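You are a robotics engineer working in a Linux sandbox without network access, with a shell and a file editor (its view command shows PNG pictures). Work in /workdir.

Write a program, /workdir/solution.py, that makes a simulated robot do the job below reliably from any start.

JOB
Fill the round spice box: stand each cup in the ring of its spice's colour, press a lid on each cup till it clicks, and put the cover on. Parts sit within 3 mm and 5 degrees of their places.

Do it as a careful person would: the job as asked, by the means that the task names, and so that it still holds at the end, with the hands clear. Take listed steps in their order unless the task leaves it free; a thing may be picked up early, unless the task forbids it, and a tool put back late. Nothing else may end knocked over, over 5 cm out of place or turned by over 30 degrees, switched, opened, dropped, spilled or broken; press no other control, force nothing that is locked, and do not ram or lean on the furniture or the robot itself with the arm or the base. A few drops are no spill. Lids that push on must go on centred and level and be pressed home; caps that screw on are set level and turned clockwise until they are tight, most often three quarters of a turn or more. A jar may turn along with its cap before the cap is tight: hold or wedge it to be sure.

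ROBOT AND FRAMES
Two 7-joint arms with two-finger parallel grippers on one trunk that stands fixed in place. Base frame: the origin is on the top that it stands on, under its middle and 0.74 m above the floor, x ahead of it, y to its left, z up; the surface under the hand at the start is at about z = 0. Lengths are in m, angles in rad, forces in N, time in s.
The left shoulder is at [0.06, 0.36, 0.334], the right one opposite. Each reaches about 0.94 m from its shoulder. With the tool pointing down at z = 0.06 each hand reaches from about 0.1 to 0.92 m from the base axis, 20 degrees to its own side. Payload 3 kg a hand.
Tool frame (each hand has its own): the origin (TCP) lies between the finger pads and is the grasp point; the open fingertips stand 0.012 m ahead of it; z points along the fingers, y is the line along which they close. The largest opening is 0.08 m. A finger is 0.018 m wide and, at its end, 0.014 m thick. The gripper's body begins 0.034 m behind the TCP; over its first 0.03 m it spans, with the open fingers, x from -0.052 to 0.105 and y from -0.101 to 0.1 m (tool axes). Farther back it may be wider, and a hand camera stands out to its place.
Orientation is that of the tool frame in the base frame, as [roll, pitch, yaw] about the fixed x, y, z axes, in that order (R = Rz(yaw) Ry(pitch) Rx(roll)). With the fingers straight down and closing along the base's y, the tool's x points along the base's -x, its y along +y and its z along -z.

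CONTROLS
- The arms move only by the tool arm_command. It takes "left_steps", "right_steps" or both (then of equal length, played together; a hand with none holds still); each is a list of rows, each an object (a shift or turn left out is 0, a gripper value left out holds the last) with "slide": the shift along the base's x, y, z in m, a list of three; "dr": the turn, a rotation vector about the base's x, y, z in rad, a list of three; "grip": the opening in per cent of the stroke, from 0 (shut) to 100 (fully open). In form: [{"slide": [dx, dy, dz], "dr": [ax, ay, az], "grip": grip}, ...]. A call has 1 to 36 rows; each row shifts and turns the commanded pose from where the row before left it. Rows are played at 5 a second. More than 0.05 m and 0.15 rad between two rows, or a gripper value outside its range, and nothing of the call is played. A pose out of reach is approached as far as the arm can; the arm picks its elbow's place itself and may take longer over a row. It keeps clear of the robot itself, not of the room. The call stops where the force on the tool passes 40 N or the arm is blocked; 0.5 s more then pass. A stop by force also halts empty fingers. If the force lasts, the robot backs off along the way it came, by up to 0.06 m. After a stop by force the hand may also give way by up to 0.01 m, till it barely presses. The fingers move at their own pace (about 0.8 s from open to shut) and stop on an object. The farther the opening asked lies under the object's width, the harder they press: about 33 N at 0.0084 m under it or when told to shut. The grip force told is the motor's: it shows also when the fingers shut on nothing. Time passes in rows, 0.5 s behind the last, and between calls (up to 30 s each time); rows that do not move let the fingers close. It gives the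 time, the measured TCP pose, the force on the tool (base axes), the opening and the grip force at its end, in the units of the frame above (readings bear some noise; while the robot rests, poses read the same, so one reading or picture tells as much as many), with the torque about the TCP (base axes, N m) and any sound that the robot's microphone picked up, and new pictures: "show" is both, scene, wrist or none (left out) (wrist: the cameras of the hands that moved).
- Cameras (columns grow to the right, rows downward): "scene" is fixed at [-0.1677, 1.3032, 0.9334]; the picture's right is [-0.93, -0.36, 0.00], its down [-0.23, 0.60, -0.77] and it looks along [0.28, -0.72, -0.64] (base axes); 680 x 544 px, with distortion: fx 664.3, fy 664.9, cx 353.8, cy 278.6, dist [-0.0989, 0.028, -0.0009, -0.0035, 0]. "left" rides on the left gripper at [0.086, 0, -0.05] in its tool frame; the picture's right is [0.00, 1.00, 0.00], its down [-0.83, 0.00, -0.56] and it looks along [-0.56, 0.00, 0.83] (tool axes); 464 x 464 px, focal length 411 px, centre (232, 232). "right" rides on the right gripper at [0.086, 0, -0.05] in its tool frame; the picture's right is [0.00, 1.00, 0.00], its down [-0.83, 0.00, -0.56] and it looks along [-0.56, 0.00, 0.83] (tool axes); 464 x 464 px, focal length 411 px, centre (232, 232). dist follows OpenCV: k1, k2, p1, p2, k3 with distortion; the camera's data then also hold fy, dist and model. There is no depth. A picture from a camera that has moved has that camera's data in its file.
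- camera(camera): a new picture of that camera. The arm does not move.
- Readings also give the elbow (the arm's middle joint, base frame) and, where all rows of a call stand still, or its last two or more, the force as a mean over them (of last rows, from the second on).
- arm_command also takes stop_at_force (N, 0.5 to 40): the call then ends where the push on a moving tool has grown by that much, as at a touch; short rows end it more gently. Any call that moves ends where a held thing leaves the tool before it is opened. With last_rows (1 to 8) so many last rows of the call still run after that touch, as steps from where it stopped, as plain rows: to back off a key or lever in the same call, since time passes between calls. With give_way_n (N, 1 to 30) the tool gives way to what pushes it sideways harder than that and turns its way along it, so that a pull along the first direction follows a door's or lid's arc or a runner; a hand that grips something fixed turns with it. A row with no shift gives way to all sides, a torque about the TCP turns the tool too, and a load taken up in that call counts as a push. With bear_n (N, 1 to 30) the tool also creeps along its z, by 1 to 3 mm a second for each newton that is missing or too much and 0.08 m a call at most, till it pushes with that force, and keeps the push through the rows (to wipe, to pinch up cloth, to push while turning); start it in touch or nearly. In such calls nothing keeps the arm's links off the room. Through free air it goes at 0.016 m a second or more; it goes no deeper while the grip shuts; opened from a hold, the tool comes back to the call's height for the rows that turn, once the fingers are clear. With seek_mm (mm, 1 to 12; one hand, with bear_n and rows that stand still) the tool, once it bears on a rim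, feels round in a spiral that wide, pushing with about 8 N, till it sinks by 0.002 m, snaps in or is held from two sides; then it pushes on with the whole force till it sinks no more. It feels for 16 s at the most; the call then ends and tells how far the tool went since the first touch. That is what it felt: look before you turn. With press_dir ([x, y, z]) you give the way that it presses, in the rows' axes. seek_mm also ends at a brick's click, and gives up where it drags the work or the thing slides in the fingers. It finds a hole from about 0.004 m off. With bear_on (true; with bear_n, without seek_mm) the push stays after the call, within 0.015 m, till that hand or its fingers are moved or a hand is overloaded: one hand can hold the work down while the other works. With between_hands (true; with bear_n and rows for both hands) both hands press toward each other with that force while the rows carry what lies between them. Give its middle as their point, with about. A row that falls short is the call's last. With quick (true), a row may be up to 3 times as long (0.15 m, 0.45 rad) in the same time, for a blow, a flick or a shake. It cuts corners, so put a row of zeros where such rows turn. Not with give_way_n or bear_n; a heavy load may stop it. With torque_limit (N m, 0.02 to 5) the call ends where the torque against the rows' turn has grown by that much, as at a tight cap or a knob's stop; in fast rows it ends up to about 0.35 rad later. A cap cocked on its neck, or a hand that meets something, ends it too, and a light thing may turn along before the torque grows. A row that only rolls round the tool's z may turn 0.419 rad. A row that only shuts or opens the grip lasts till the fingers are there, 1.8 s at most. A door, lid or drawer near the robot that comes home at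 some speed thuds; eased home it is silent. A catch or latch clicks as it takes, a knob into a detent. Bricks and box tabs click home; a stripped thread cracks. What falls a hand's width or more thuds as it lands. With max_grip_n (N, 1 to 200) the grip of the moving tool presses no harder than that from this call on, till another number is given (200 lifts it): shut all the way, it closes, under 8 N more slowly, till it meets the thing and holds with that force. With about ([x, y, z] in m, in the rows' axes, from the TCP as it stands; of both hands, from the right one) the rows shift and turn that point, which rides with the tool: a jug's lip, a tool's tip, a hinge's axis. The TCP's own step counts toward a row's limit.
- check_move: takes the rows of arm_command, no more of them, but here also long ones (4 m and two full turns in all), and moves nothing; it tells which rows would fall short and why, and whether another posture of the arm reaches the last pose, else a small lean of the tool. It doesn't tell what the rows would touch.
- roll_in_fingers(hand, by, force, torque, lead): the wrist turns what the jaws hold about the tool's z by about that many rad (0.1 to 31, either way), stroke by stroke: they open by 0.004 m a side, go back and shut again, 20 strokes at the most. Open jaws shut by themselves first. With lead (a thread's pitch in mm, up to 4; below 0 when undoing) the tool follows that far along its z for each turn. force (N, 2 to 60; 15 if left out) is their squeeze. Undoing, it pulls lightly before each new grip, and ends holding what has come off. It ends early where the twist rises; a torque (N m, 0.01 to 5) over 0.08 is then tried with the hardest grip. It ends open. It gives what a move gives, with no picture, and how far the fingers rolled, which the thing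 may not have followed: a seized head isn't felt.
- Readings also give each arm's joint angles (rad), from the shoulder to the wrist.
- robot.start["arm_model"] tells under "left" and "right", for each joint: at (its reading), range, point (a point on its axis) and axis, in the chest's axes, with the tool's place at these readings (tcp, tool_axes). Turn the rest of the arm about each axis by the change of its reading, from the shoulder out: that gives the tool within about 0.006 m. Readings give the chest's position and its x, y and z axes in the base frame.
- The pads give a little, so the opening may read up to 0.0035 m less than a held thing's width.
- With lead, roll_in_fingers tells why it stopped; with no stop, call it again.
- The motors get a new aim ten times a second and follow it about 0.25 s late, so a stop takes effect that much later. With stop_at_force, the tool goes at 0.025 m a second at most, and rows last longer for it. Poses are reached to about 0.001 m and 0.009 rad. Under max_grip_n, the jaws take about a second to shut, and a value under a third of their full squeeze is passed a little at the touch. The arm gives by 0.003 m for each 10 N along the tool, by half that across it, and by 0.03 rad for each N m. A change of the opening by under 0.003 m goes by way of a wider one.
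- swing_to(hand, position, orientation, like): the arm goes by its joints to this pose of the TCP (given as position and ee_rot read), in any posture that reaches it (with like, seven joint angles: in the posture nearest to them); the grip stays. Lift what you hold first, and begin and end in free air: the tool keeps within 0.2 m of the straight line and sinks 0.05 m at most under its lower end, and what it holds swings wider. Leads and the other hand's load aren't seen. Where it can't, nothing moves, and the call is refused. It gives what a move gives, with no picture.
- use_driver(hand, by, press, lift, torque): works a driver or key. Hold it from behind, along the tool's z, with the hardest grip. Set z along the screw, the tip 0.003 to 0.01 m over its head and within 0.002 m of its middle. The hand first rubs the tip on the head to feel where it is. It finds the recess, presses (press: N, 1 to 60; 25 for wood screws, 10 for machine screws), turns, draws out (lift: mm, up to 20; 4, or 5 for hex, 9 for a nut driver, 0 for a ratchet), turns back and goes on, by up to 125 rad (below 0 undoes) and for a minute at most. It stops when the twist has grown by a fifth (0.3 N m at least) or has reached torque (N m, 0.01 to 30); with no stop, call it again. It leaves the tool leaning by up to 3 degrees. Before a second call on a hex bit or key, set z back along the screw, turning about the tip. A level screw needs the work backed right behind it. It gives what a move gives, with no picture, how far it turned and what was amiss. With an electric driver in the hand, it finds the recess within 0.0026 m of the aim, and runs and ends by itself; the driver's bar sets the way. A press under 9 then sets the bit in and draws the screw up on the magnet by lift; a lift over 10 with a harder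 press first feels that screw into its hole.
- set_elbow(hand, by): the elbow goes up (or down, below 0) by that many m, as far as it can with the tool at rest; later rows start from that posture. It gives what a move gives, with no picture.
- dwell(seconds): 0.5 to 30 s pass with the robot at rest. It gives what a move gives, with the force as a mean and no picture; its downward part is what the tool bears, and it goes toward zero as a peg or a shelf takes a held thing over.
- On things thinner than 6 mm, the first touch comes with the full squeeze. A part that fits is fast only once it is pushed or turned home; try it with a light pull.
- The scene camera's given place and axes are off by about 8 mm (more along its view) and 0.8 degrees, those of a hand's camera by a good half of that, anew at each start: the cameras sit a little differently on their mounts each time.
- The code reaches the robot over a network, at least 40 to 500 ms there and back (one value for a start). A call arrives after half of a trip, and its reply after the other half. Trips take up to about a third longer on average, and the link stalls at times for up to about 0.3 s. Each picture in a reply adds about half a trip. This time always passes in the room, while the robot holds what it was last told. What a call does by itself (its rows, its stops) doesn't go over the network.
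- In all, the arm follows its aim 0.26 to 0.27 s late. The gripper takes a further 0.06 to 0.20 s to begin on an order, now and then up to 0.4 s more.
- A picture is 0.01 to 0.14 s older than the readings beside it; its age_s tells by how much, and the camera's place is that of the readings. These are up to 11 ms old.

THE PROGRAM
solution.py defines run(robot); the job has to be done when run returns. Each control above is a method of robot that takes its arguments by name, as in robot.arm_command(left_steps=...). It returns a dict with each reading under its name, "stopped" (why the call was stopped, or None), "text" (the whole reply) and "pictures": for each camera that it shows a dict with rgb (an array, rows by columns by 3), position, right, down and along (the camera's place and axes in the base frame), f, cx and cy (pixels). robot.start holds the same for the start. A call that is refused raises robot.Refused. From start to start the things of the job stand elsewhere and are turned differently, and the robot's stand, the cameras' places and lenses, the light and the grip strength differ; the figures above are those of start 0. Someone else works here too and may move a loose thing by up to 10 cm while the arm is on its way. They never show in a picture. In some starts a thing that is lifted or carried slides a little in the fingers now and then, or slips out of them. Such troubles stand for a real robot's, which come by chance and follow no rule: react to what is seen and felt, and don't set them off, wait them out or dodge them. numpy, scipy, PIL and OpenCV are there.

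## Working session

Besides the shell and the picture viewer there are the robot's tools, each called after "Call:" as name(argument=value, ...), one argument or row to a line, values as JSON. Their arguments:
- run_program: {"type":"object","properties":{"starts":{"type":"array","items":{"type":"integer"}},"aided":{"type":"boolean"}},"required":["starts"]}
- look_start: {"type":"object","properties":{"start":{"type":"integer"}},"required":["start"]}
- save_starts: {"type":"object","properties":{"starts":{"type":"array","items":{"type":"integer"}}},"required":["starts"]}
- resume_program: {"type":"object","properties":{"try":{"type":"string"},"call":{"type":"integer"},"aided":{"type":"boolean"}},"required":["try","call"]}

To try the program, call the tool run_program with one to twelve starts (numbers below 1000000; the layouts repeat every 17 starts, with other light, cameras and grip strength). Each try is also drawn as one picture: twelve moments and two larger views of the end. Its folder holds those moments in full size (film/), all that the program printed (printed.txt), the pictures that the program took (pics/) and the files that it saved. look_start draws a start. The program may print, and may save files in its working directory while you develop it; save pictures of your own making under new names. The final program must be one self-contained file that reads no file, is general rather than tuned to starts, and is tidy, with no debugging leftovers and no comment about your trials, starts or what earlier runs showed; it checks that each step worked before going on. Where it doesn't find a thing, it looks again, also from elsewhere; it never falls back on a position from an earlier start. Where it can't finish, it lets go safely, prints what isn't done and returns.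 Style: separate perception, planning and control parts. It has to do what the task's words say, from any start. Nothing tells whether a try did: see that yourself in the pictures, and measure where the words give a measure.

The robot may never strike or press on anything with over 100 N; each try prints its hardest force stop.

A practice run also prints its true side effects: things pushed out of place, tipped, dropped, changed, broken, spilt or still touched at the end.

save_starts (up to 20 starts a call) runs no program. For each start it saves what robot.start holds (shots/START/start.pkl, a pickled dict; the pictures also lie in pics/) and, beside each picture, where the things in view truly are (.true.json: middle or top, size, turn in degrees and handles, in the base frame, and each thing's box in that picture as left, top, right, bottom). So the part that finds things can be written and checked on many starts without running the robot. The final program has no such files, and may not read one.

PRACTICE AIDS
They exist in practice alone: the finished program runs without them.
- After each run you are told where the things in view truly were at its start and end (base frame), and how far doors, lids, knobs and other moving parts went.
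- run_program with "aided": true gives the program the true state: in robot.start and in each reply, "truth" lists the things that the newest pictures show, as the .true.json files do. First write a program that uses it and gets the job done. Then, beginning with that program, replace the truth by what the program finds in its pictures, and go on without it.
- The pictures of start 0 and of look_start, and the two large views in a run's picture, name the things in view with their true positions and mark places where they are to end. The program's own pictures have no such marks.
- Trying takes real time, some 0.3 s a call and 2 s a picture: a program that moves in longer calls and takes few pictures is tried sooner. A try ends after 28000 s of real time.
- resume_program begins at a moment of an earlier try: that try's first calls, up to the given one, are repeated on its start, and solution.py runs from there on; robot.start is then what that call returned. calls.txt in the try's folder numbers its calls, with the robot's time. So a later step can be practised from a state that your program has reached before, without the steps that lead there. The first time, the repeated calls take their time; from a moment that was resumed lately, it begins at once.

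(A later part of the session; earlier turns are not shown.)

View /workdir/runs/027_start103/film.png

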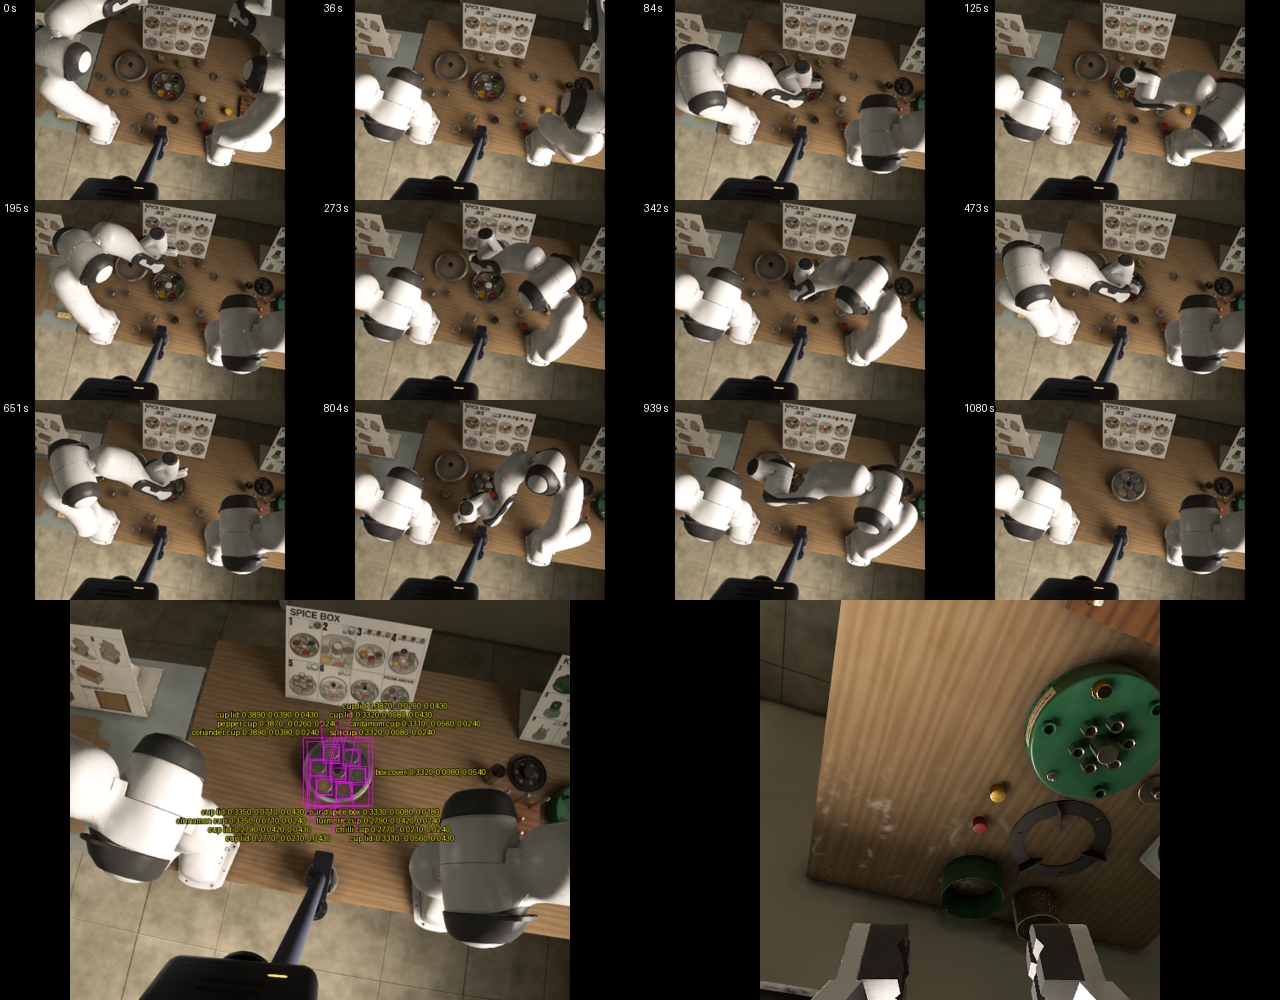

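Call:
run_program(
  starts=[112,113,114,115,116,117,118,119,120,121,122,123],
)

```text
start 112: the program ran to its end; ended at 1173 s after 650 calls; force stops 0; side effects: none; picture: runs/028_start112/film.png
truly, at the start (base frame, m): round spice box middle [0.335, 0.04, 0.018], turned -90.0 degrees; salt cup middle [0.093, -0.143, 0.02], turned -38.0 degrees; turmeric cup middle [0.495, -0.067, 0.02], turned -49.0 degrees; chilli cup middle [0.4, -0.184, 0.02], turned -127.0 degrees; cardamom cup middle [0.391, -0.341, 0.02], turned 12.0 degrees; pepper cup middle [0.183, -0.121, 0.02], turned -81.0 degrees; coriander cup middle [0.208, -0.207, 0.02], turned 116.0 degrees; cinnamon cup middle [0.171, -0.018, 0.02], turned 106.0 degrees; box cover middle [0.406, 0.312, 0.028], turned 88.0 degrees; cup lid middle [0.497, 0.053, 0.006], turned 130.0 degrees; cup lid middle [0.545, -0.225, 0.006], turned 179.0 degrees; cup lid middle [0.095, 0.236, 0.006], turned 47.0 degrees; cup lid middle [0.149, 0.1, 0.006], turned -113.0 degrees; cup lid middle [0.21, 0.381, 0.006], turned -9.0 degrees; cup lid middle [0.163, 0.475, 0.006], turned -76.0 degrees; cup lid middle [0.187, 0.204, 0.006], turned 15.0 degrees
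truly, at the end (base frame, m): round spice box middle [0.335, 0.041, 0.018], turned -90.0 degrees; salt cup middle [0.335, 0.041, 0.024], turned -1.0 degrees; turmeric cup middle [0.279, 0.072, 0.024], turned -41.0 degrees; chilli cup middle [0.279, 0.009, 0.024], turned -52.0 degrees; cardamom cup middle [0.334, -0.022, 0.024], turned 4.0 degrees; pepper cup middle [0.389, 0.008, 0.024], turned -65.0 degrees; coriander cup middle [0.389, 0.072, 0.024], turned 145.0 degrees; cinnamon cup middle [0.334, 0.105, 0.024], turned 166.0 degrees; box cover middle [0.334, 0.041, 0.054], turned 81.0 degrees; cup lid middle [0.389, 0.008, 0.043], turned 100.0 degrees; cup lid middle [0.334, 0.105, 0.043], turned -127.0 degrees; cup lid middle [0.334, -0.022, 0.043], turned 115.0 degrees; cup lid middle [0.279, 0.009, 0.043], turned -143.0 degrees; cup lid middle [0.335, 0.041, 0.043], turned -124.0 degrees; cup lid middle [0.279, 0.072, 0.043], turned 165.0 degrees; cup lid middle [0.389, 0.072, 0.043], turned 0.0 degrees
salt cup: it isn't where it was seen
lid: it has left the fingers
Done.

start 113: the program ran to its end; ended at 1030 s after 594 calls; force stops 0; side effects: none; picture: runs/028_start113/film.png
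truly, at the start (base frame, m): round spice box middle [0.336, 0.128, 0.018], turned -90.0 degrees; salt cup middle [0.294, -0.112, 0.02], turned -175.0 degrees; turmeric cup middle [0.179, -0.243, 0.02], turned -169.0 degrees; chilli cup middle [0.246, -0.046, 0.02], turned -89.0 degrees; cardamom cup middle [0.421, -0.031, 0.02], turned -86.0 degrees; pepper cup middle [0.307, -0.207, 0.02], turned -14.0 degrees; coriander cup middle [0.405, -0.105, 0.02], turned 87.0 degrees; cinnamon cup middle [0.553, -0.173, 0.02], turned 146.0 degrees; box cover middle [0.398, 0.371, 0.028], turned 94.0 degrees; cup lid middle [0.171, -0.106, 0.006], turned -92.0 degrees; cup lid middle [0.466, -0.208, 0.006], turned -95.0 degrees; cup lid middle [0.138, 0.217, 0.006], turned -69.0 degrees; cup lid middle [0.18, 0.13, 0.006], turned -21.0 degrees; cup lid middle [0.199, 0.408, 0.006], turned 110.0 degrees; cup lid middle [0.192, 0.299, 0.006], turned 159.0 degrees; cup lid middle [0.246, 0.57, 0.006], turned -76.0 degrees
truly, at the end (base frame, m): round spice box middle [0.335, 0.128, 0.018], turned -91.0 degrees; salt cup middle [0.336, 0.128, 0.024], turned -167.0 degrees; turmeric cup middle [0.281, 0.161, 0.024], turned 70.0 degrees; chilli cup middle [0.28, 0.097, 0.024], turned -106.0 degrees; cardamom cup middle [0.335, 0.065, 0.024], turned -64.0 degrees; pepper cup middle [0.39, 0.096, 0.024], turned 61.0 degrees; coriander cup middle [0.391, 0.158, 0.024], turned 139.0 degrees; cinnamon cup middle [0.336, 0.191, 0.024], turned -162.0 degrees; box cover middle [0.335, 0.127, 0.054], turned 108.0 degrees; cup lid middle [0.336, 0.191, 0.043], turned -41.0 degrees; cup lid middle [0.336, 0.128, 0.043], turned -28.0 degrees; cup lid middle [0.28, 0.097, 0.043],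 turned 18.0 degrees; cup lid middle [0.39, 0.096, 0.043], turned -27.0 degrees; cup lid middle [0.281, 0.161, 0.043], turned 124.0 degrees; cup lid middle [0.335, 0.065, 0.043], turned -89.0 degrees; cup lid middle [0.391, 0.158, 0.043], turned -108.0 degrees
cover: things aren't placed as they were
Done.

start 114: the program ran to its end; ended at 1782 s after 1164 calls; force stops 0; side effects: none; picture: runs/028_start114/film.png
truly, at the start (base frame, m): round spice box middle [0.342, 0.153, 0.018], turned -91.0 degrees; salt cup middle [0.403, -0.282, 0.02], turned 130.0 degrees; turmeric cup middle [0.12, -0.088, 0.02], turned -134.0 degrees; chilli cup middle [0.138, 0.033, 0.02], turned 104.0 degrees; cardamom cup middle [0.123, -0.173, 0.02], turned 47.0 degrees; pepper cup middle [0.353, -0.16, 0.02], turned -108.0 degrees; coriander cup middle [0.303, -0.019, 0.02], turned 141.0 degrees; cinnamon cup middle [0.392, -0.059, 0.02], turned -94.0 degrees; box cover middle [0.402, 0.425, 0.028], turned 91.0 degrees; cup lid middle [0.477, -0.15, 0.006], turned -62.0 degrees; cup lid middle [0.265, -0.213, 0.006], turned 23.0 degrees; cup lid middle [0.056, 0.17, 0.006], turned 21.0 degrees; cup lid middle [0.14, 0.135, 0.006], turned -161.0 degrees; cup lid middle [0.205, 0.544, 0.006], turned -15.0 degrees; cup lid middle [0.145, 0.46, 0.006], turned 65.0 degrees; cup lid middle [0.355, 0.605, 0.006], turned 64.0 degrees
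truly, at the end (base frame, m): round spice box middle [0.341, 0.153, 0.018], turned -91.0 degrees; salt cup middle [0.43, 0.048, 0.02], turned -78.0 degrees; turmeric cup middle [0.287, 0.186, 0.024], turned 98.0 degrees; chilli cup middle [0.286, 0.122, 0.024], turned 96.0 degrees; cardamom cup middle [0.34, 0.09, 0.024], turned -59.0 degrees; pepper cup middle [0.395, 0.119, 0.024], turned -131.0 degrees; coriander cup middle [0.397, 0.184, 0.024], turned 140.0 degrees; cinnamon cup middle [0.343, 0.215, 0.024], turned -103.0 degrees; box cover middle [0.402, 0.425, 0.028], turned 91.0 degrees; cup lid middle [0.477, -0.15, 0.006], turned -62.0 degrees; cup lid middle [0.265, -0.213, 0.006], turned 23.0 degrees; cup lid middle [0.056, 0.17, 0.006], turned 21.0 degrees; cup lid middle [0.14, 0.135, 0.006], turned -161.0 degrees; cup lid middle [0.205, 0.544, 0.006], turned -15.0 degrees; cup lid middle [0.355, 0.605, 0.006], turned 64.0 degrees
salt cup: it has left the fingers
salt cup: it isn't where it was seen
salt cup: it isn't where it was seen
salt cup: it isn't where it was seen
salt cup: it isn't where it was seen
salt cup: it isn't where it was seen
salt cup: it isn't where it was seen
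salt cup: it isn't where it was seen
pepper cup: it has left the fingers
salt cup: it isn't where it was seen
salt cup: it isn't where it was seen
salt cup: it isn't where it was seen
salt cup: it isn't where it was seen
salt cup: it isn't where it was seen
salt cup: it isn't where it was seen
salt cup: it isn't where it was seen
salt cup: it isn't where it was seen
salt cup: it isn't where it was seen
salt cup: none is found within reach
salt cup: none is found within reach
Not fitted: the salt cup, the salt lid, the cinnamon lid, the turmeric lid, the chilli lid, the cardamom lid, the pepper lid, the coriander lid, the cover.

start 115: the program ran to its end; ended at 1090 s after 634 calls; force stops 0; side effects: none; picture: runs/028_start115/film.png
truly, at the start (base frame, m): round spice box middle [0.329, 0.454, 0.018], turned -91.0 degrees; salt cup middle [0.514, 0.031, 0.02], turned 152.0 degrees; turmeric cup middle [0.397, 0.252, 0.02], turned 90.0 degrees; chilli cup middle [0.531, 0.29, 0.02], turned 112.0 degrees; pepper cup middle [0.314, 0.283, 0.02], turned -68.0 degrees; coriander cup middle [0.529, 0.182, 0.02], turned 68.0 degrees; box cover middle [0.4, 0.698, 0.028], turned 90.0 degrees; cup lid middle [0.378, 0.164, 0.006], turned -154.0 degrees; cup lid middle [0.291, 0.867, 0.006], turned -30.0 degrees; cup lid middle [0.2, 0.661, 0.006], turned 162.0 degrees; cup lid middle [0.093, 0.529, 0.006], turned 81.0 degrees; cup lid middle [0.174, 0.745, 0.006], turned -54.0 degrees; cup lid middle [0.029, 0.724, 0.006], turned -69.0 degrees; milk toffee box middle [0.125, 1.015, 0.009], turned -96.0 degrees; clove box middle [0.215, 1.025, 0.009], turned -81.0 degrees
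truly, at the end (base frame, m): round spice box middle [0.329, 0.455, 0.018], turned -91.0 degrees; salt cup middle [0.33, 0.454, 0.024], turned -178.0 degrees; turmeric cup middle [0.275, 0.488, 0.024], turned 141.0 degrees; chilli cup middle [0.274, 0.424, 0.024], turned -39.0 degrees; cardamom cup middle [0.328, 0.392, 0.024], turned -85.0 degrees; pepper cup middle [0.383, 0.423, 0.024], turned -62.0 degrees; coriander cup middle [0.385, 0.485, 0.024], turned 67.0 degrees; cinnamon cup middle [0.33, 0.518, 0.024], turned -111.0 degrees; box cover middle [0.329, 0.454, 0.054], turned 22.0 degrees; cup lid middle [0.275, 0.488, 0.043], turned 95.0 degrees; cup lid middle [0.33, 0.454, 0.043], turned -57.0 degrees; cup lid middle [0.33, 0.518, 0.043], turned -92.0 degrees; cup lid middle [0.385, 0.485, 0.043], turned 157.0 degrees; cup lid middle [0.274, 0.424, 0.043], turned -13.0 degrees; cup lid middle [0.383, 0.423, 0.043], turned -100.0 degrees; cup lid middle [0.328, 0.392, 0.043], turned 154.0 degrees
lid: it isn't where it was seen
Done.

start 116: the program ran to its end; ended at 1178 s after 670 calls; force stops 0; side effects: none; picture: runs/028_start116/film.png
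truly, at the start (base frame, m): round spice box middle [0.359, 0.253, 0.018], turned -96.0 degrees; salt cup middle [0.175, -0.122, 0.02], turned -115.0 degrees; turmeric cup middle [0.18, -0.206, 0.02], turned 5.0 degrees; chilli cup middle [0.164, 0.086, 0.02], turned 25.0 degrees; cardamom cup middle [0.534, -0.047, 0.02], turned 93.0 degrees; pepper cup middle [0.098, 0.172, 0.02], turned -79.0 degrees; coriander cup middle [0.278, -0.143, 0.02], turned -48.0 degrees; cinnamon cup middle [0.507, 0.033, 0.02], turned -70.0 degrees; box cover middle [0.422, 0.508, 0.028], turned 86.0 degrees; cup lid middle [0.383, 0.031, 0.006], turned -11.0 degrees; cup lid middle [0.407, -0.11, 0.006], turned 169.0 degrees; cup lid middle [0.244, 0.467, 0.006], turned 119.0 degrees; cup lid middle [0.166, 0.272, 0.006], turned -2.0 degrees; cup lid middle [0.256, 0.675, 0.006], turned -36.0 degrees; cup lid middle [0.402, 0.677, 0.006], turned 134.0 degrees; leaflet middle [0.66, 0.3, 0.133], turned -93.0 degrees
truly, at the end (base frame, m): round spice box middle [0.359, 0.253, 0.018], turned -97.0 degrees; salt cup middle [0.358, 0.254, 0.024], turned -2.0 degrees; turmeric cup middle [0.307, 0.291, 0.024], turned 68.0 degrees; chilli cup middle [0.301, 0.228, 0.024], turned 79.0 degrees; cardamom cup middle [0.351, 0.191, 0.024], turned 79.0 degrees; pepper cup middle [0.41, 0.215, 0.024], turned 162.0 degrees; coriander cup middle [0.417, 0.279, 0.024], turned -62.0 degrees; cinnamon cup middle [0.365, 0.317, 0.024], turned -76.0 degrees; box cover middle [0.359, 0.253, 0.054], turned 72.0 degrees; cup lid middle [0.358, 0.254, 0.043], turned 4.0 degrees; cup lid middle [0.365, 0.317, 0.043], turned -145.0 degrees; cup lid middle [0.301, 0.228, 0.043], turned 31.0 degrees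; cup lid middle [0.307, 0.291, 0.043], turned 68.0 degrees; cup lid middle [0.41, 0.215, 0.043], turned -101.0 degrees; cup lid middle [0.417, 0.279, 0.043], turned -149.0 degrees; cup lid middle [0.351, 0.191, 0.043], turned 29.0 degrees
turmeric cup: it isn't where it was seen
Done.

start 117: the program ran to its end; ended at 912 s after 543 calls; force stops 0; side effects: none; picture: runs/028_start117/film.png
truly, at the start (base frame, m): round spice box middle [0.327, -0.049, 0.018], turned -89.0 degrees; salt cup middle [0.397, -0.276, 0.02], turned -148.0 degrees; turmeric cup middle [0.302, -0.261, 0.02], turned 97.0 degrees; chilli cup middle [0.162, -0.138, 0.02], turned -9.0 degrees; cardamom cup middle [0.255, -0.372, 0.02], turned 8.0 degrees; pepper cup middle [0.488, -0.489, 0.02], turned 125.0 degrees; coriander cup middle [0.108, -0.05, 0.02], turned -149.0 degrees; cinnamon cup middle [0.531, -0.327, 0.02], turned 71.0 degrees; box cover middle [0.404, 0.224, 0.028], turned 88.0 degrees; cup lid middle [0.41, -0.364, 0.006], turned -42.0 degrees; cup lid middle [0.381, -0.464, 0.006], turned 76.0 degrees; cup lid middle [0.042, 0.237, 0.006], turned -146.0 degrees; cup lid middle [0.186, -0.22, 0.006], turned -19.0 degrees; cup lid middle [0.162, 0.25, 0.006], turned 65.0 degrees; cup lid middle [0.154, 0.144, 0.006], turned -46.0 degrees; cup lid middle [0.243, 0.299, 0.006], turned 72.0 degrees
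truly, at the end (base frame, m): round spice box middle [0.327, -0.049, 0.018], turned -89.0 degrees; salt cup middle [0.327, -0.049, 0.024], turned -133.0 degrees; turmeric cup middle [0.271, -0.017, 0.024], turned 129.0 degrees; chilli cup middle [0.272, -0.082, 0.024], turned 57.0 degrees; cardamom cup middle [0.329, -0.112, 0.024], turned 76.0 degrees; pepper cup middle [0.383, -0.08, 0.024], turned -167.0 degrees; coriander cup middle [0.381, -0.015, 0.024], turned -70.0 degrees; cinnamon cup middle [0.326, 0.015, 0.024], turned 140.0 degrees; box cover middle [0.326, -0.049, 0.054], turned 45.0 degrees; cup lid middle [0.327, -0.049, 0.043], turned -19.0 degrees; cup lid middle [0.271, -0.017, 0.043], turned 129.0 degrees; cup lid middle [0.326, 0.015, 0.043], turned -129.0 degrees; cup lid middle [0.272, -0.082, 0.043], turned 12.0 degrees; cup lid middle [0.383, -0.08, 0.043], turned 89.0 degrees; cup lid middle [0.381, -0.015, 0.043], turned -90.0 degrees; cup lid middle [0.329, -0.112, 0.043], turned 140.0 degrees
lid: the fingers met something on the way down
Done.

start 118: the program ran to its end; ended at 1030 s after 574 calls; force stops 0; side effects: none; picture: runs/028_start118/film.png
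truly, at the start (base frame, m): round spice box middle [0.323, 0.035, 0.018], turned -85.0 degrees; salt cup middle [0.5, -0.203, 0.02], turned 89.0 degrees; turmeric cup middle [0.426, -0.249, 0.02], turned -76.0 degrees; chilli cup middle [0.163, -0.147, 0.02], turned 93.0 degrees; cardamom cup middle [0.265, -0.304, 0.02], turned -153.0 degrees; pepper cup middle [0.337, -0.189, 0.02], turned 110.0 degrees; coriander cup middle [0.559, -0.346, 0.02], turned -149.0 degrees; cinnamon cup middle [0.513, 0.027, 0.02], turned -143.0 degrees; box cover middle [0.372, 0.302, 0.028], turned 97.0 degrees; cup lid middle [0.424, -0.164, 0.006], turned 122.0 degrees; cup lid middle [0.443, -0.361, 0.006], turned -40.0 degrees; cup lid middle [0.197, 0.285, 0.006], turned 91.0 degrees; cup lid middle [0.298, 0.489, 0.006], turned -11.0 degrees; leaflet middle [0.666, 0.003, 0.133], turned -90.0 degrees; narrow sleeve middle [0.41, -0.48, 0.036], turned 90.0 degrees; steel post middle [0.33, -0.49, 0.072], turned 90.0 degrees
truly, at the end (base frame, m): round spice box middle [0.324, 0.036, 0.018], turned -85.0 degrees; salt cup middle [0.324, 0.037, 0.024], turned 130.0 degrees; turmeric cup middle [0.267, 0.062, 0.024], turned -42.0 degrees; chilli cup middle [0.273, 0.0, 0.024], turned 98.0 degrees; cardamom cup middle [0.33, -0.026, 0.024], turned -104.0 degrees; pepper cup middle [0.382, 0.01, 0.024], turned 162.0 degrees; coriander cup middle [0.376, 0.072, 0.024], turned -144.0 degrees; cinnamon cup middle [0.318, 0.098, 0.024], turned -33.0 degrees; box cover middle [0.324, 0.036, 0.054], turned 79.0 degrees; cup lid middle [0.324, 0.037, 0.043], turned 132.0 degrees; cup lid middle [0.376, 0.072, 0.043], turned 47.0 degrees; cup lid middle [0.318, 0.098, 0.043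], turned 121.0 degrees; cup lid middle [0.267, 0.062, 0.043], turned 80.0 degrees; cup lid middle [0.382, 0.01, 0.043], turned 126.0 degrees; cup lid middle [0.33, -0.026, 0.043], turned 97.0 degrees; cup lid middle [0.273, 0.0, 0.043], turned 166.0 degrees
truly, parts that move: brown mailer right lid wing turns from 90 (shut) to 0 (open) degrees: 0 at the start, 0 to 0 on the way, 0 at the end
pepper cup: it isn't where it was seen
Done.

start 119: the program ran to its end; ended at 1360 s after 760 calls; force stops 0; side effects: none; picture: runs/028_start119/film.png
truly, at the start (base frame, m): round spice box middle [0.335, 0.34, 0.018], turned -90.0 degrees; salt cup middle [0.402, -0.059, 0.02], turned -122.0 degrees; turmeric cup middle [0.238, 0.15, 0.02], turned -154.0 degrees; chilli cup middle [0.33, 0.177, 0.02], turned -74.0 degrees; cardamom cup middle [0.097, 0.095, 0.02], turned 95.0 degrees; pepper cup middle [0.231, -0.073, 0.02], turned -6.0 degrees; coriander cup middle [0.319, -0.027, 0.02], turned 123.0 degrees; cinnamon cup middle [0.432, 0.102, 0.02], turned 0.0 degrees; box cover middle [0.4, 0.626, 0.028], turned 95.0 degrees; cup lid middle [0.083, 0.201, 0.006], turned -160.0 degrees; cup lid middle [0.3, 0.07, 0.006], turned 165.0 degrees; cup lid middle [0.507, 0.371, 0.006], turned -169.0 degrees; cup lid middle [0.229, 0.524, 0.006], turned 75.0 degrees; cup lid middle [0.213, 0.687, 0.006], turned -34.0 degrees; leaflet middle [0.656, 0.356, 0.133], turned -91.0 degrees; narrow sleeve middle [0.41, -0.18, 0.036], turned 90.0 degrees
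truly, at the end (base frame, m): round spice box middle [0.335, 0.341, 0.018], turned -90.0 degrees; salt cup middle [0.335, 0.341, 0.024], turned -154.0 degrees; turmeric cup middle [0.279, 0.372, 0.024], turned 138.0 degrees; chilli cup middle [0.279, 0.308, 0.024], turned -90.0 degrees; cardamom cup middle [0.334, 0.277, 0.024], turned 117.0 degrees; pepper cup middle [0.389, 0.309, 0.024], turned -95.0 degrees; coriander cup middle [0.39, 0.373, 0.024], turned -119.0 degrees; cinnamon cup middle [0.334, 0.404, 0.024], turned -67.0 degrees; box cover middle [0.334, 0.341, 0.054], turned -16.0 degrees; cup lid middle [0.279, 0.308, 0.043], turned 155.0 degrees; cup lid middle [0.335, 0.341, 0.043], turned 153.0 degrees; cup lid middle [0.39, 0.373, 0.043], turned 41.0 degrees; cup lid middle [0.334, 0.404, 0.043], turned 1.0 degrees; cup lid middle [0.389, 0.309, 0.043], turned -106.0 degrees; cup lid middle [0.279, 0.372, 0.043], turned 87.0 degrees; cup lid middle [0.334, 0.277, 0.043], turned -147.0 degrees
salt cup: it isn't where it was seen
salt cup: it has left the fingers
coriander cup: it has left the fingers
Done.

start 120: the program ran to its end; ended at 931 s after 583 calls; force stops 0; side effects: none; picture: runs/028_start120/film.png
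truly, at the start (base frame, m): round spice box middle [0.334, 0.009, 0.018], turned -92.0 degrees; salt cup middle [0.285, -0.212, 0.02], turned -39.0 degrees; turmeric cup middle [0.235, -0.377, 0.02], turned 62.0 degrees; chilli cup middle [0.121, -0.244, 0.02], turned 61.0 degrees; cardamom cup middle [0.495, -0.046, 0.02], turned -175.0 degrees; pepper cup middle [0.126, -0.065, 0.02], turned -103.0 degrees; coriander cup middle [0.513, 0.087, 0.02], turned -146.0 degrees; cinnamon cup middle [0.515, -0.17, 0.02], turned -116.0 degrees; box cover middle [0.426, 0.269, 0.028], turned 89.0 degrees; cup lid middle [0.206, -0.213, 0.006], turned -169.0 degrees; cup lid middle [0.453, -0.273, 0.006], turned 86.0 degrees; cup lid middle [0.234, 0.365, 0.006], turned -11.0 degrees; cup lid middle [0.121, 0.077, 0.006], turned 10.0 degrees; cup lid middle [0.247, 0.269, 0.006], turned 180.0 degrees; cup lid middle [0.326, 0.458, 0.006], turned -128.0 degrees; cup lid middle [0.037, 0.156, 0.006], turned -89.0 degrees
truly, at the end (base frame, m): round spice box middle [0.334, 0.009, 0.018], turned -92.0 degrees; salt cup middle [0.334, 0.008, 0.024], turned -17.0 degrees; turmeric cup middle [0.281, 0.042, 0.024], turned 75.0 degrees; chilli cup middle [0.277, -0.021, 0.024], turned 45.0 degrees; cardamom cup middle [0.331, -0.055, 0.024], turned 122.0 degrees; pepper cup middle [0.389, -0.024, 0.024], turned -52.0 degrees; coriander cup middle [0.39, 0.038, 0.024], turned -103.0 degrees; cinnamon cup middle [0.336, 0.073, 0.024], turned -53.0 degrees; box cover middle [0.334, 0.008, 0.054], turned 79.0 degrees; cup lid middle [0.277, -0.021, 0.043], turned -141.0 degrees; cup lid middle [0.334, 0.008, 0.043], turned 108.0 degrees; cup lid middle [0.331, -0.055,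 0.043], turned 174.0 degrees; cup lid middle [0.389, -0.024, 0.043], turned -51.0 degrees; cup lid middle [0.336, 0.073, 0.043], turned 125.0 degrees; cup lid middle [0.39, 0.038, 0.043], turned 94.0 degrees; cup lid middle [0.281, 0.042, 0.043], turned -177.0 degrees
chilli cup: the spot for it isn't free
Done.

start 121: the program ran to its end; ended at 1076 s after 577 calls; force stops 0; side effects: none; picture: runs/028_start121/film.png
truly, at the start (base frame, m): round spice box middle [0.367, -0.062, 0.018], turned -86.0 degrees; salt cup middle [0.377, -0.319, 0.02], turned 112.0 degrees; turmeric cup middle [0.304, -0.473, 0.02], turned -118.0 degrees; chilli cup middle [0.253, -0.227, 0.02], turned -108.0 degrees; cardamom cup middle [0.46, -0.225, 0.02], turned 55.0 degrees; pepper cup middle [0.163, -0.163, 0.02], turned 45.0 degrees; coriander cup middle [0.281, -0.343, 0.02], turned 4.0 degrees; cinnamon cup middle [0.474, -0.432, 0.02], turned 141.0 degrees; box cover middle [0.41, 0.195, 0.028], turned 84.0 degrees; cup lid middle [0.355, -0.229, 0.006], turned 24.0 degrees; cup lid middle [0.074, -0.224, 0.006], turned 38.0 degrees; cup lid middle [0.202, 0.061, 0.006], turned 115.0 degrees; cup lid middle [0.198, -0.022, 0.006], turned -145.0 degrees; cup lid middle [0.471, 0.355, 0.006], turned 178.0 degrees; cup lid middle [0.051, 0.148, 0.006], turned 49.0 degrees; cup lid middle [0.148, 0.264, 0.006], turned 161.0 degrees
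truly, at the end (base frame, m): round spice box middle [0.367, -0.062, 0.018], turned -87.0 degrees; salt cup middle [0.366, -0.062, 0.024], turned 132.0 degrees; turmeric cup middle [0.311, -0.034, 0.024], turned -168.0 degrees; chilli cup middle [0.313, -0.097, 0.024], turned -96.0 degrees; cardamom cup middle [0.371, -0.126, 0.024], turned 3.0 degrees; pepper cup middle [0.423, -0.091, 0.024], turned 108.0 degrees; coriander cup middle [0.419, -0.027, 0.024], turned 120.0 degrees; cinnamon cup middle [0.362, 0.002, 0.024], turned -147.0 degrees; box cover middle [0.366, -0.062, 0.054], turned 58.0 degrees; cup lid middle [0.366, -0.062, 0.043], turned 23.0 degrees; cup lid middle [0.419, -0.027, 0.043], turned 19.0 degrees; cup lid middle [0.313, -0.097, 0.043], turned -141.0 degrees; cup lid middle [0.362, 0.002, 0.043], turned 175.0 degrees; cup lid middle [0.311, -0.034, 0.043], turned 114.0 degrees; cup lid middle [0.423, -0.091, 0.043], turned -145.0 degrees; cup lid middle [0.371, -0.126, 0.043], turned -54.0 degrees
Done.

start 122: the program ran to its end; ended at 1164 s after 684 calls; force stops 0; side effects: none; picture: runs/028_start122/film.png
truly, at the start (base frame, m): round spice box middle [0.339, 0.336, 0.018], turned -3.0 degrees; salt cup middle [0.283, -0.066, 0.02], turned -137.0 degrees; turmeric cup middle [0.147, 0.17, 0.02], turned 173.0 degrees; chilli cup middle [0.326, 0.045, 0.02], turned 156.0 degrees; cardamom cup middle [0.339, 0.161, 0.02], turned -91.0 degrees; pepper cup middle [0.189, -0.086, 0.02], turned -157.0 degrees; coriander cup middle [0.504, 0.264, 0.02], turned 130.0 degrees; cinnamon cup middle [0.404, 0.08, 0.02], turned -75.0 degrees; box cover middle [0.385, 0.597, 0.028], turned 91.0 degrees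; cup lid middle [0.195, 0.048, 0.006], turned 48.0 degrees; cup lid middle [0.448, 0.168, 0.006], turned 71.0 degrees; cup lid middle [0.22, 0.509, 0.006], turned -138.0 degrees; cup lid middle [0.515, 0.395, 0.006], turned -86.0 degrees; cup lid middle [0.355, 0.755, 0.006], turned 8.0 degrees; cup lid middle [0.195, 0.639, 0.006], turned -169.0 degrees; narrow sleeve middle [0.41, -0.18, 0.036], turned 90.0 degrees
truly, at the end (base frame, m): round spice box middle [0.339, 0.336, 0.018], turned -2.0 degrees; salt cup middle [0.339, 0.337, 0.024], turned 165.0 degrees; turmeric cup middle [0.304, 0.283, 0.024], turned 133.0 degrees; chilli cup middle [0.368, 0.281, 0.024], turned -154.0 degrees; cardamom cup middle [0.402, 0.333, 0.024], turned -18.0 degrees; pepper cup middle [0.372, 0.39, 0.024], turned 13.0 degrees; coriander cup middle [0.309, 0.392, 0.024], turned -134.0 degrees; cinnamon cup middle [0.275, 0.339, 0.024], turned -83.0 degrees; box cover middle [0.339, 0.336, 0.054], turned -16.0 degrees; cup lid middle [0.275, 0.339, 0.043], turned -13.0 degrees; cup lid middle [0.339, 0.337, 0.043], turned 43.0 degrees; cup lid middle [0.304, 0.283, 0.043], turned -178.0 degrees; cup lid middle [0.309, 0.392, 0.043], turned -33.0 degrees; cup lid middle [0.402, 0.333, 0.043], turned -77.0 degrees; cup lid middle [0.372, 0.39, 0.043], turned 166.0 degrees; cup lid middle [0.368, 0.281, 0.043], turned -66.0 degrees
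lid: it isn't where it was seen
lid: it has left the fingers
Done.

start 123: the program ran to its end; ended at 1024 s after 634 calls; force stops 0; side effects: none; picture: runs/028_start123/film.png
truly, at the start (base frame, m): round spice box middle [0.422, 0.237, 0.018], turned -11.0 degrees; salt cup middle [0.252, -0.182, 0.02], turned 158.0 degrees; turmeric cup middle [0.187, -0.016, 0.02], turned -23.0 degrees; chilli cup middle [0.063, 0.155, 0.02], turned -58.0 degrees; cardamom cup middle [0.234, 0.076, 0.02], turned 113.0 degrees; pepper cup middle [0.105, 0.001, 0.02], turned -170.0 degrees; coriander cup middle [0.504, -0.124, 0.02], turned 72.0 degrees; cinnamon cup middle [0.488, 0.057, 0.02], turned -166.0 degrees; box cover middle [0.358, 0.519, 0.028], turned 86.0 degrees; cup lid middle [0.339, 0.042, 0.006], turned 59.0 degrees; cup lid middle [0.306, -0.101, 0.006], turned -60.0 degrees; cup lid middle [0.193, 0.255, 0.006], turned -88.0 degrees; cup lid middle [0.095, 0.573, 0.006], turned 148.0 degrees; cup lid middle [0.418, 0.696, 0.006], turned 129.0 degrees; leaflet middle [0.667, 0.258, 0.133], turned -90.0 degrees; narrow sleeve middle [0.41, -0.28, 0.036], turned 90.0 degrees
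truly, at the end (base frame, m): round spice box middle [0.421, 0.239, 0.018], turned -11.0 degrees; salt cup middle [0.422, 0.239, 0.024], turned 122.0 degrees; turmeric cup middle [0.38, 0.192, 0.024], turned -12.0 degrees; chilli cup middle [0.442, 0.18, 0.024], turned -63.0 degrees; cardamom cup middle [0.484, 0.228, 0.024], turned -31.0 degrees; pepper cup middle [0.463, 0.288, 0.024], turned 55.0 degrees; coriander cup middle [0.4, 0.299, 0.024], turned 160.0 degrees; cinnamon cup middle [0.358, 0.251, 0.024], turned 160.0 degrees; box cover middle [0.421, 0.239, 0.054], turned 37.0 degrees; cup lid middle [0.422, 0.239, 0.043], turned 70.0 degrees; cup lid middle [0.463, 0.288, 0.043], turned 132.0 degrees; cup lid middle [0.358, 0.251, 0.043], turned -36.0 degrees; cup lid middle [0.4, 0.299, 0.043], turned -122.0 degrees; cup lid middle [0.442, 0.18, 0.043], turned -12.0 degrees; cup lid middle [0.38, 0.192, 0.043], turned 119.0 degrees; cup lid middle [0.484, 0.228, 0.043], turned 73.0 degrees
pepper cup: it has left the fingers
chilli cup: it has left the fingers
Done.
```

View /workdir/runs/028_start114/film.png

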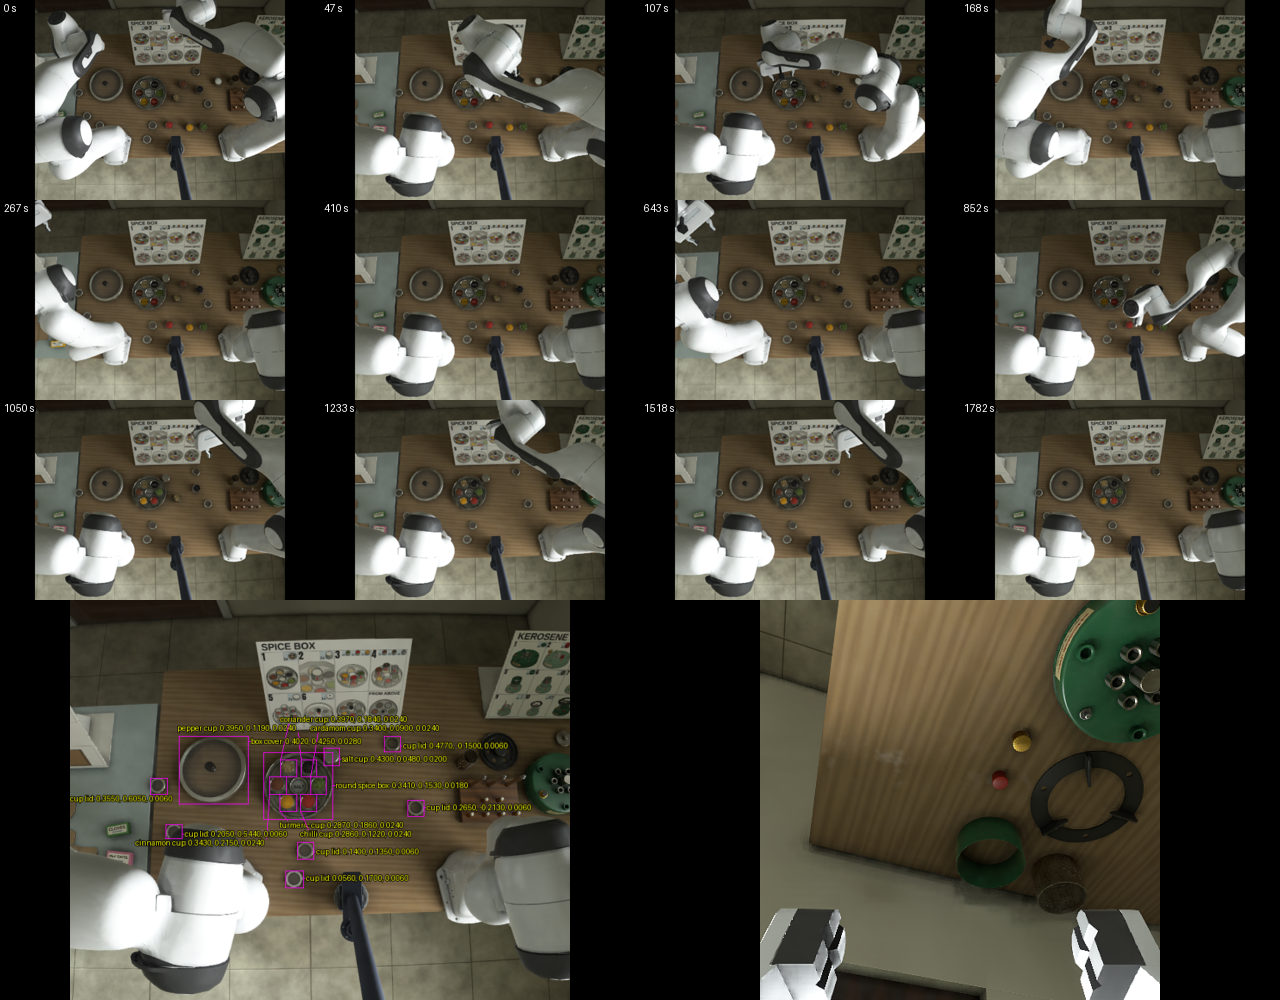

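```bash
cd /workdir; ls dev dev/src; wc -l dev/src/*; ls runs/028_start114; ls runs/028_start114/pics | wc -l; head -c 3000 runs/028_start114/calls.txt; cat dev/final.py dev/build.sh
```

```text
dev:
a.png
b.png
base.py
build.sh
bundle.pkl
bundle2.pkl
cal012.npy
cal013.pkl
cand.pkl
cov.py
data.py
drops.py
e1.py
e2.py
e3.py
e4.py
e5.py
e6.py
e7.py
edge.pkl
edges.py
final.py
final027.py
fl.py
h00.png
h01.png
h02.png
h03.png
h04.png
h05.png
h06.png
h07.png
h08.png
h09.png
h10.png
h11.png
h12.png
h13.png
h14.png
h15.png
h16.png
heights0.pkl
heights1.pkl
held.pkl
hit_019_start12.pk
hit_023_start30.pk
kin.py
lay.py
layouts.pkl
load.py
m0.png
m1.py
m12.png
m16.png
m2.py
m3.py
m4.png
m4.py
m5.py
m8.png
m_a.txt
m_b.txt
mock.py
mont.py
nat.py
o0.png
o1.png
o13.png
o2.png
o3.png
o4.png
o5.png
o6.png
o7.png
q.py
q2.py
rp.py
s1.py
s10.py
s11.py
s12.py
s13.py
s14.py
s15.py
s2.py
s3.py
s4.py
s5.py
s6.py
s7.py
s8.py
s9.py
src
src019
src022
src023
src024
src026
src027
sub.py
t1.py
t2.py
t3.py
t4.py
t5.py
t6.py
t7.py
tidy1.py
tile.py
tk.py
tm1.py
tm2.py
tm3.py
tm4.py
tm5.py
tp1.py
tp2.py
tp3.py
tp4.py
tp5.py
tp6.py
tp7.py
tq.py
tr.pkl
two.sh
u1.py
u2.py
u3.py
u4.py
u5.py
u6.py
u7.py
x.py

dev/src:
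a_model.py
b_see.py
c_find.py
d_measure.py
e_plan.py
f_ctl.py
g_job.py
   344 dev/src/a_model.py
   124 dev/src/b_see.py
   187 dev/src/c_find.py
   427 dev/src/d_measure.py
   416 dev/src/e_plan.py
    94 dev/src/f_ctl.py
   489 dev/src/g_job.py
  2081 total
calls.txt
film
film.png
pics
printed.txt
solution.py
580
1 1.6 s arm_command
2 2.8 s arm_command
3 6.0 s swing_to
4 8.4 s swing_to
5 10.8 s swing_to
6 11.9 s dwell
7 12.0 s camera
8 13.8 s swing_to
9 14.8 s dwell
10 14.9 s camera
11 16.6 s swing_to
12 17.7 s dwell
13 17.8 s camera
14 19.8 s swing_to
15 20.8 s dwell
16 20.9 s camera
17 23.2 s swing_to
18 24.2 s dwell
19 24.3 s camera
20 27.1 s swing_to
21 29.2 s swing_to
22 30.2 s dwell
23 30.3 s camera
24 33.1 s swing_to
25 35.6 s swing_to
26 36.8 s swing_to
27 37.9 s dwell
28 38.0 s camera
29 40.1 s swing_to
30 41.2 s dwell
31 41.3 s camera
32 44.0 s swing_to
33 45.1 s dwell
34 45.2 s camera
35 47.2 s swing_to
36 48.2 s dwell
37 48.3 s camera
38 50.6 s swing_to
39 51.7 s dwell
40 51.7 s camera
41 53.4 s swing_to
42 54.4 s swing_to
43 55.5 s dwell
44 55.6 s camera
45 68.2 s swing_to
46 69.7 s swing_to
47 72.8 s swing_to
48 74.0 s swing_to
49 75.1 s dwell
50 75.2 s camera
51 78.3 s swing_to
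52 79.3 s dwell
53 79.4 s camera
54 82.0 s swing_to
55 83.1 s dwell
56 83.2 s camera
57 87.8 s swing_to
58 88.8 s dwell
59 88.9 s camera
60 90.1 s swing_to
61 91.2 s dwell
62 91.3 s camera
63 93.7 s swing_to
64 94.7 s dwell
65 94.8 s camera
66 98.0 s swing_to
67 100.7 s swing_to
68 104.0 s swing_to
69 107.1 s swing_to
70 108.2 s dwell
71 108.2 s camera
72 111.0 s swing_to
73 112.1 s dwell
74 112.2 s camera
75 113.7 s swing_to
76 114.8 s dwell
77 114.9 s camera
78 116.9 s swing_to
79 118.1 s dwell
80 118.2 s camera
81 120.3 s swing_to
82 121.3 s dwell
83 121.4 s camera
84 124.2 s swing_to
85 125.2 s dwell
86 125.3 s camera
87 140.2 s swing_to
88 141.7 s swing_to
89 142.7 s arm_command
90 143.8 s dwell
91 143.8 s camera
92 146.2 s arm_command
93 147.3 s dwell
94 147.4 s camera
95 149.4 s arm_command
96 150.5 s dwell
97 150.6 s camera
98 151.7 s arm_command
99 153.4 s arm_command
100 155.4 s arm_command
101 157.6 s swing_to
102 158.9 s swing_to
103 161.5 s swing_to
104 163.9 s swing_to
105 165.2 s swing_to
106 168.3 s swing_to
107 170.7 s swing_to
108 171.8 s dwell
109 171.9 s camera
110 175.5 s swing_to
111 177.2 s swing_to
112 178.3 s dwell
113 178.4 s camera
114 180.1 s swing_to
115 181.2 s dwell
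116 181.3 s camera
117 183.0 s swing_to
118 184.1 s dwell
119 184.2 s camera
120 186.1 s swing_to
121 187.2 s dwell
122 187.3 s camera
123 189.6 s swing_to
124 190.6 s dwell
125 190.7 s camera
126 193.4 s swing_to
127 194.7 s swing_to
128 195.8 s dwell
129 195.8 s camera
130 198.3 s swing_to
131 200.9 s swing_to
132 203.3 s arm_command
133 204.4 s dwell
134 204.5 s camera
135 206.0 s swing_to
136 207.1 s dwell
137 207.2 s camera
138 208.8 s swing_to
139 209.9 s dwell
140 210.0 s camera
141 212.0 s swing_to
142 213.1 s dwell
143 213.2 s camera
144 214.8 s swing_to
145 215.9 s dwell
146 216.0 s camera
147 225.3 s swing_to
148 226.3 s arm_command
149 227.4 s dwell
150 227.4 s camera
151 229.6 s swing_to
152 232.6 s swing_to
153 234.5 s swing_to
154 236.9 s swing_to
155 239.8 s swing_to
156 240.8 s dwell
157 240.9 s camera
158 245.0 s swing_to
159 247.0 s swing_to
160 248.1 s dwimport glob,re,ast,collections
src=''.join(open(f).read() for f in sorted(glob.glob('/workdir/dev/src/*.py')))
src=''.join(l for l in src.splitlines(True) if not re.match(r'\s*note\(',l))
assert 'note(' not in src
tree=ast.parse(src); open('/workdir/solution.py','w').write(src)
uses=collections.Counter()
for n in ast.walk(tree):
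    if isinstance(n,ast.Name) and isinstance(n.ctx,ast.Load): uses[n.id]+=1
    if isinstance(n,ast.Attribute) and isinstance(n.ctx,ast.Load): uses[n.attr]+=1
defs=set()
for n in ast.walk(tree):
    if isinstance(n,(ast.FunctionDef,ast.ClassDef)): defs.add(n.name)
    if isinstance(n,ast.Name) and isinstance(n.ctx,ast.Store): defs.add(n.id)
    if isinstance(n,ast.Attribute) and isinstance(n.ctx,ast.Store): defs.add(n.attr)
    if isinstance(n,ast.alias): defs.add(n.asname or n.name)
    if isinstance(n,ast.arg): defs.add(n.arg)
    if isinstance(n,ast.ExceptHandler) and n.name: defs.add(n.name)
print('unused',sorted(d for d in defs if not uses[d]))
import builtins
print('undefined',{n.id for n in ast.walk(tree) if isinstance(n,ast.Name)}-defs-set(dir(builtins)))
for f in ast.walk(tree):
    if isinstance(f,ast.FunctionDef):
        ld={n.id for n in ast.walk(f) if isinstance(n,ast.Name) and isinstance(n.ctx,ast.Load)}
        st={n.id for n in ast.walk(f) if isinstance(n,ast.Name) and isinstance(n.ctx,ast.Store)}|{a.arg for a in f.args.args}
        if st-ld-{'_','self'}: print(' local unused',f.name,st-ld-{'_','self'})
L=src.split('\n'); print(len(L),'lines;',sum(len(l)>120 for l in L),'long')
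#!/bin/bash
# usage: build.sh [extra files]; concatenates the sources into solution.py
cd /workdir; cat dev/src/*.py "$@" > solution.py; python3 -m py_compile solution.py && wc -l solution.py
```

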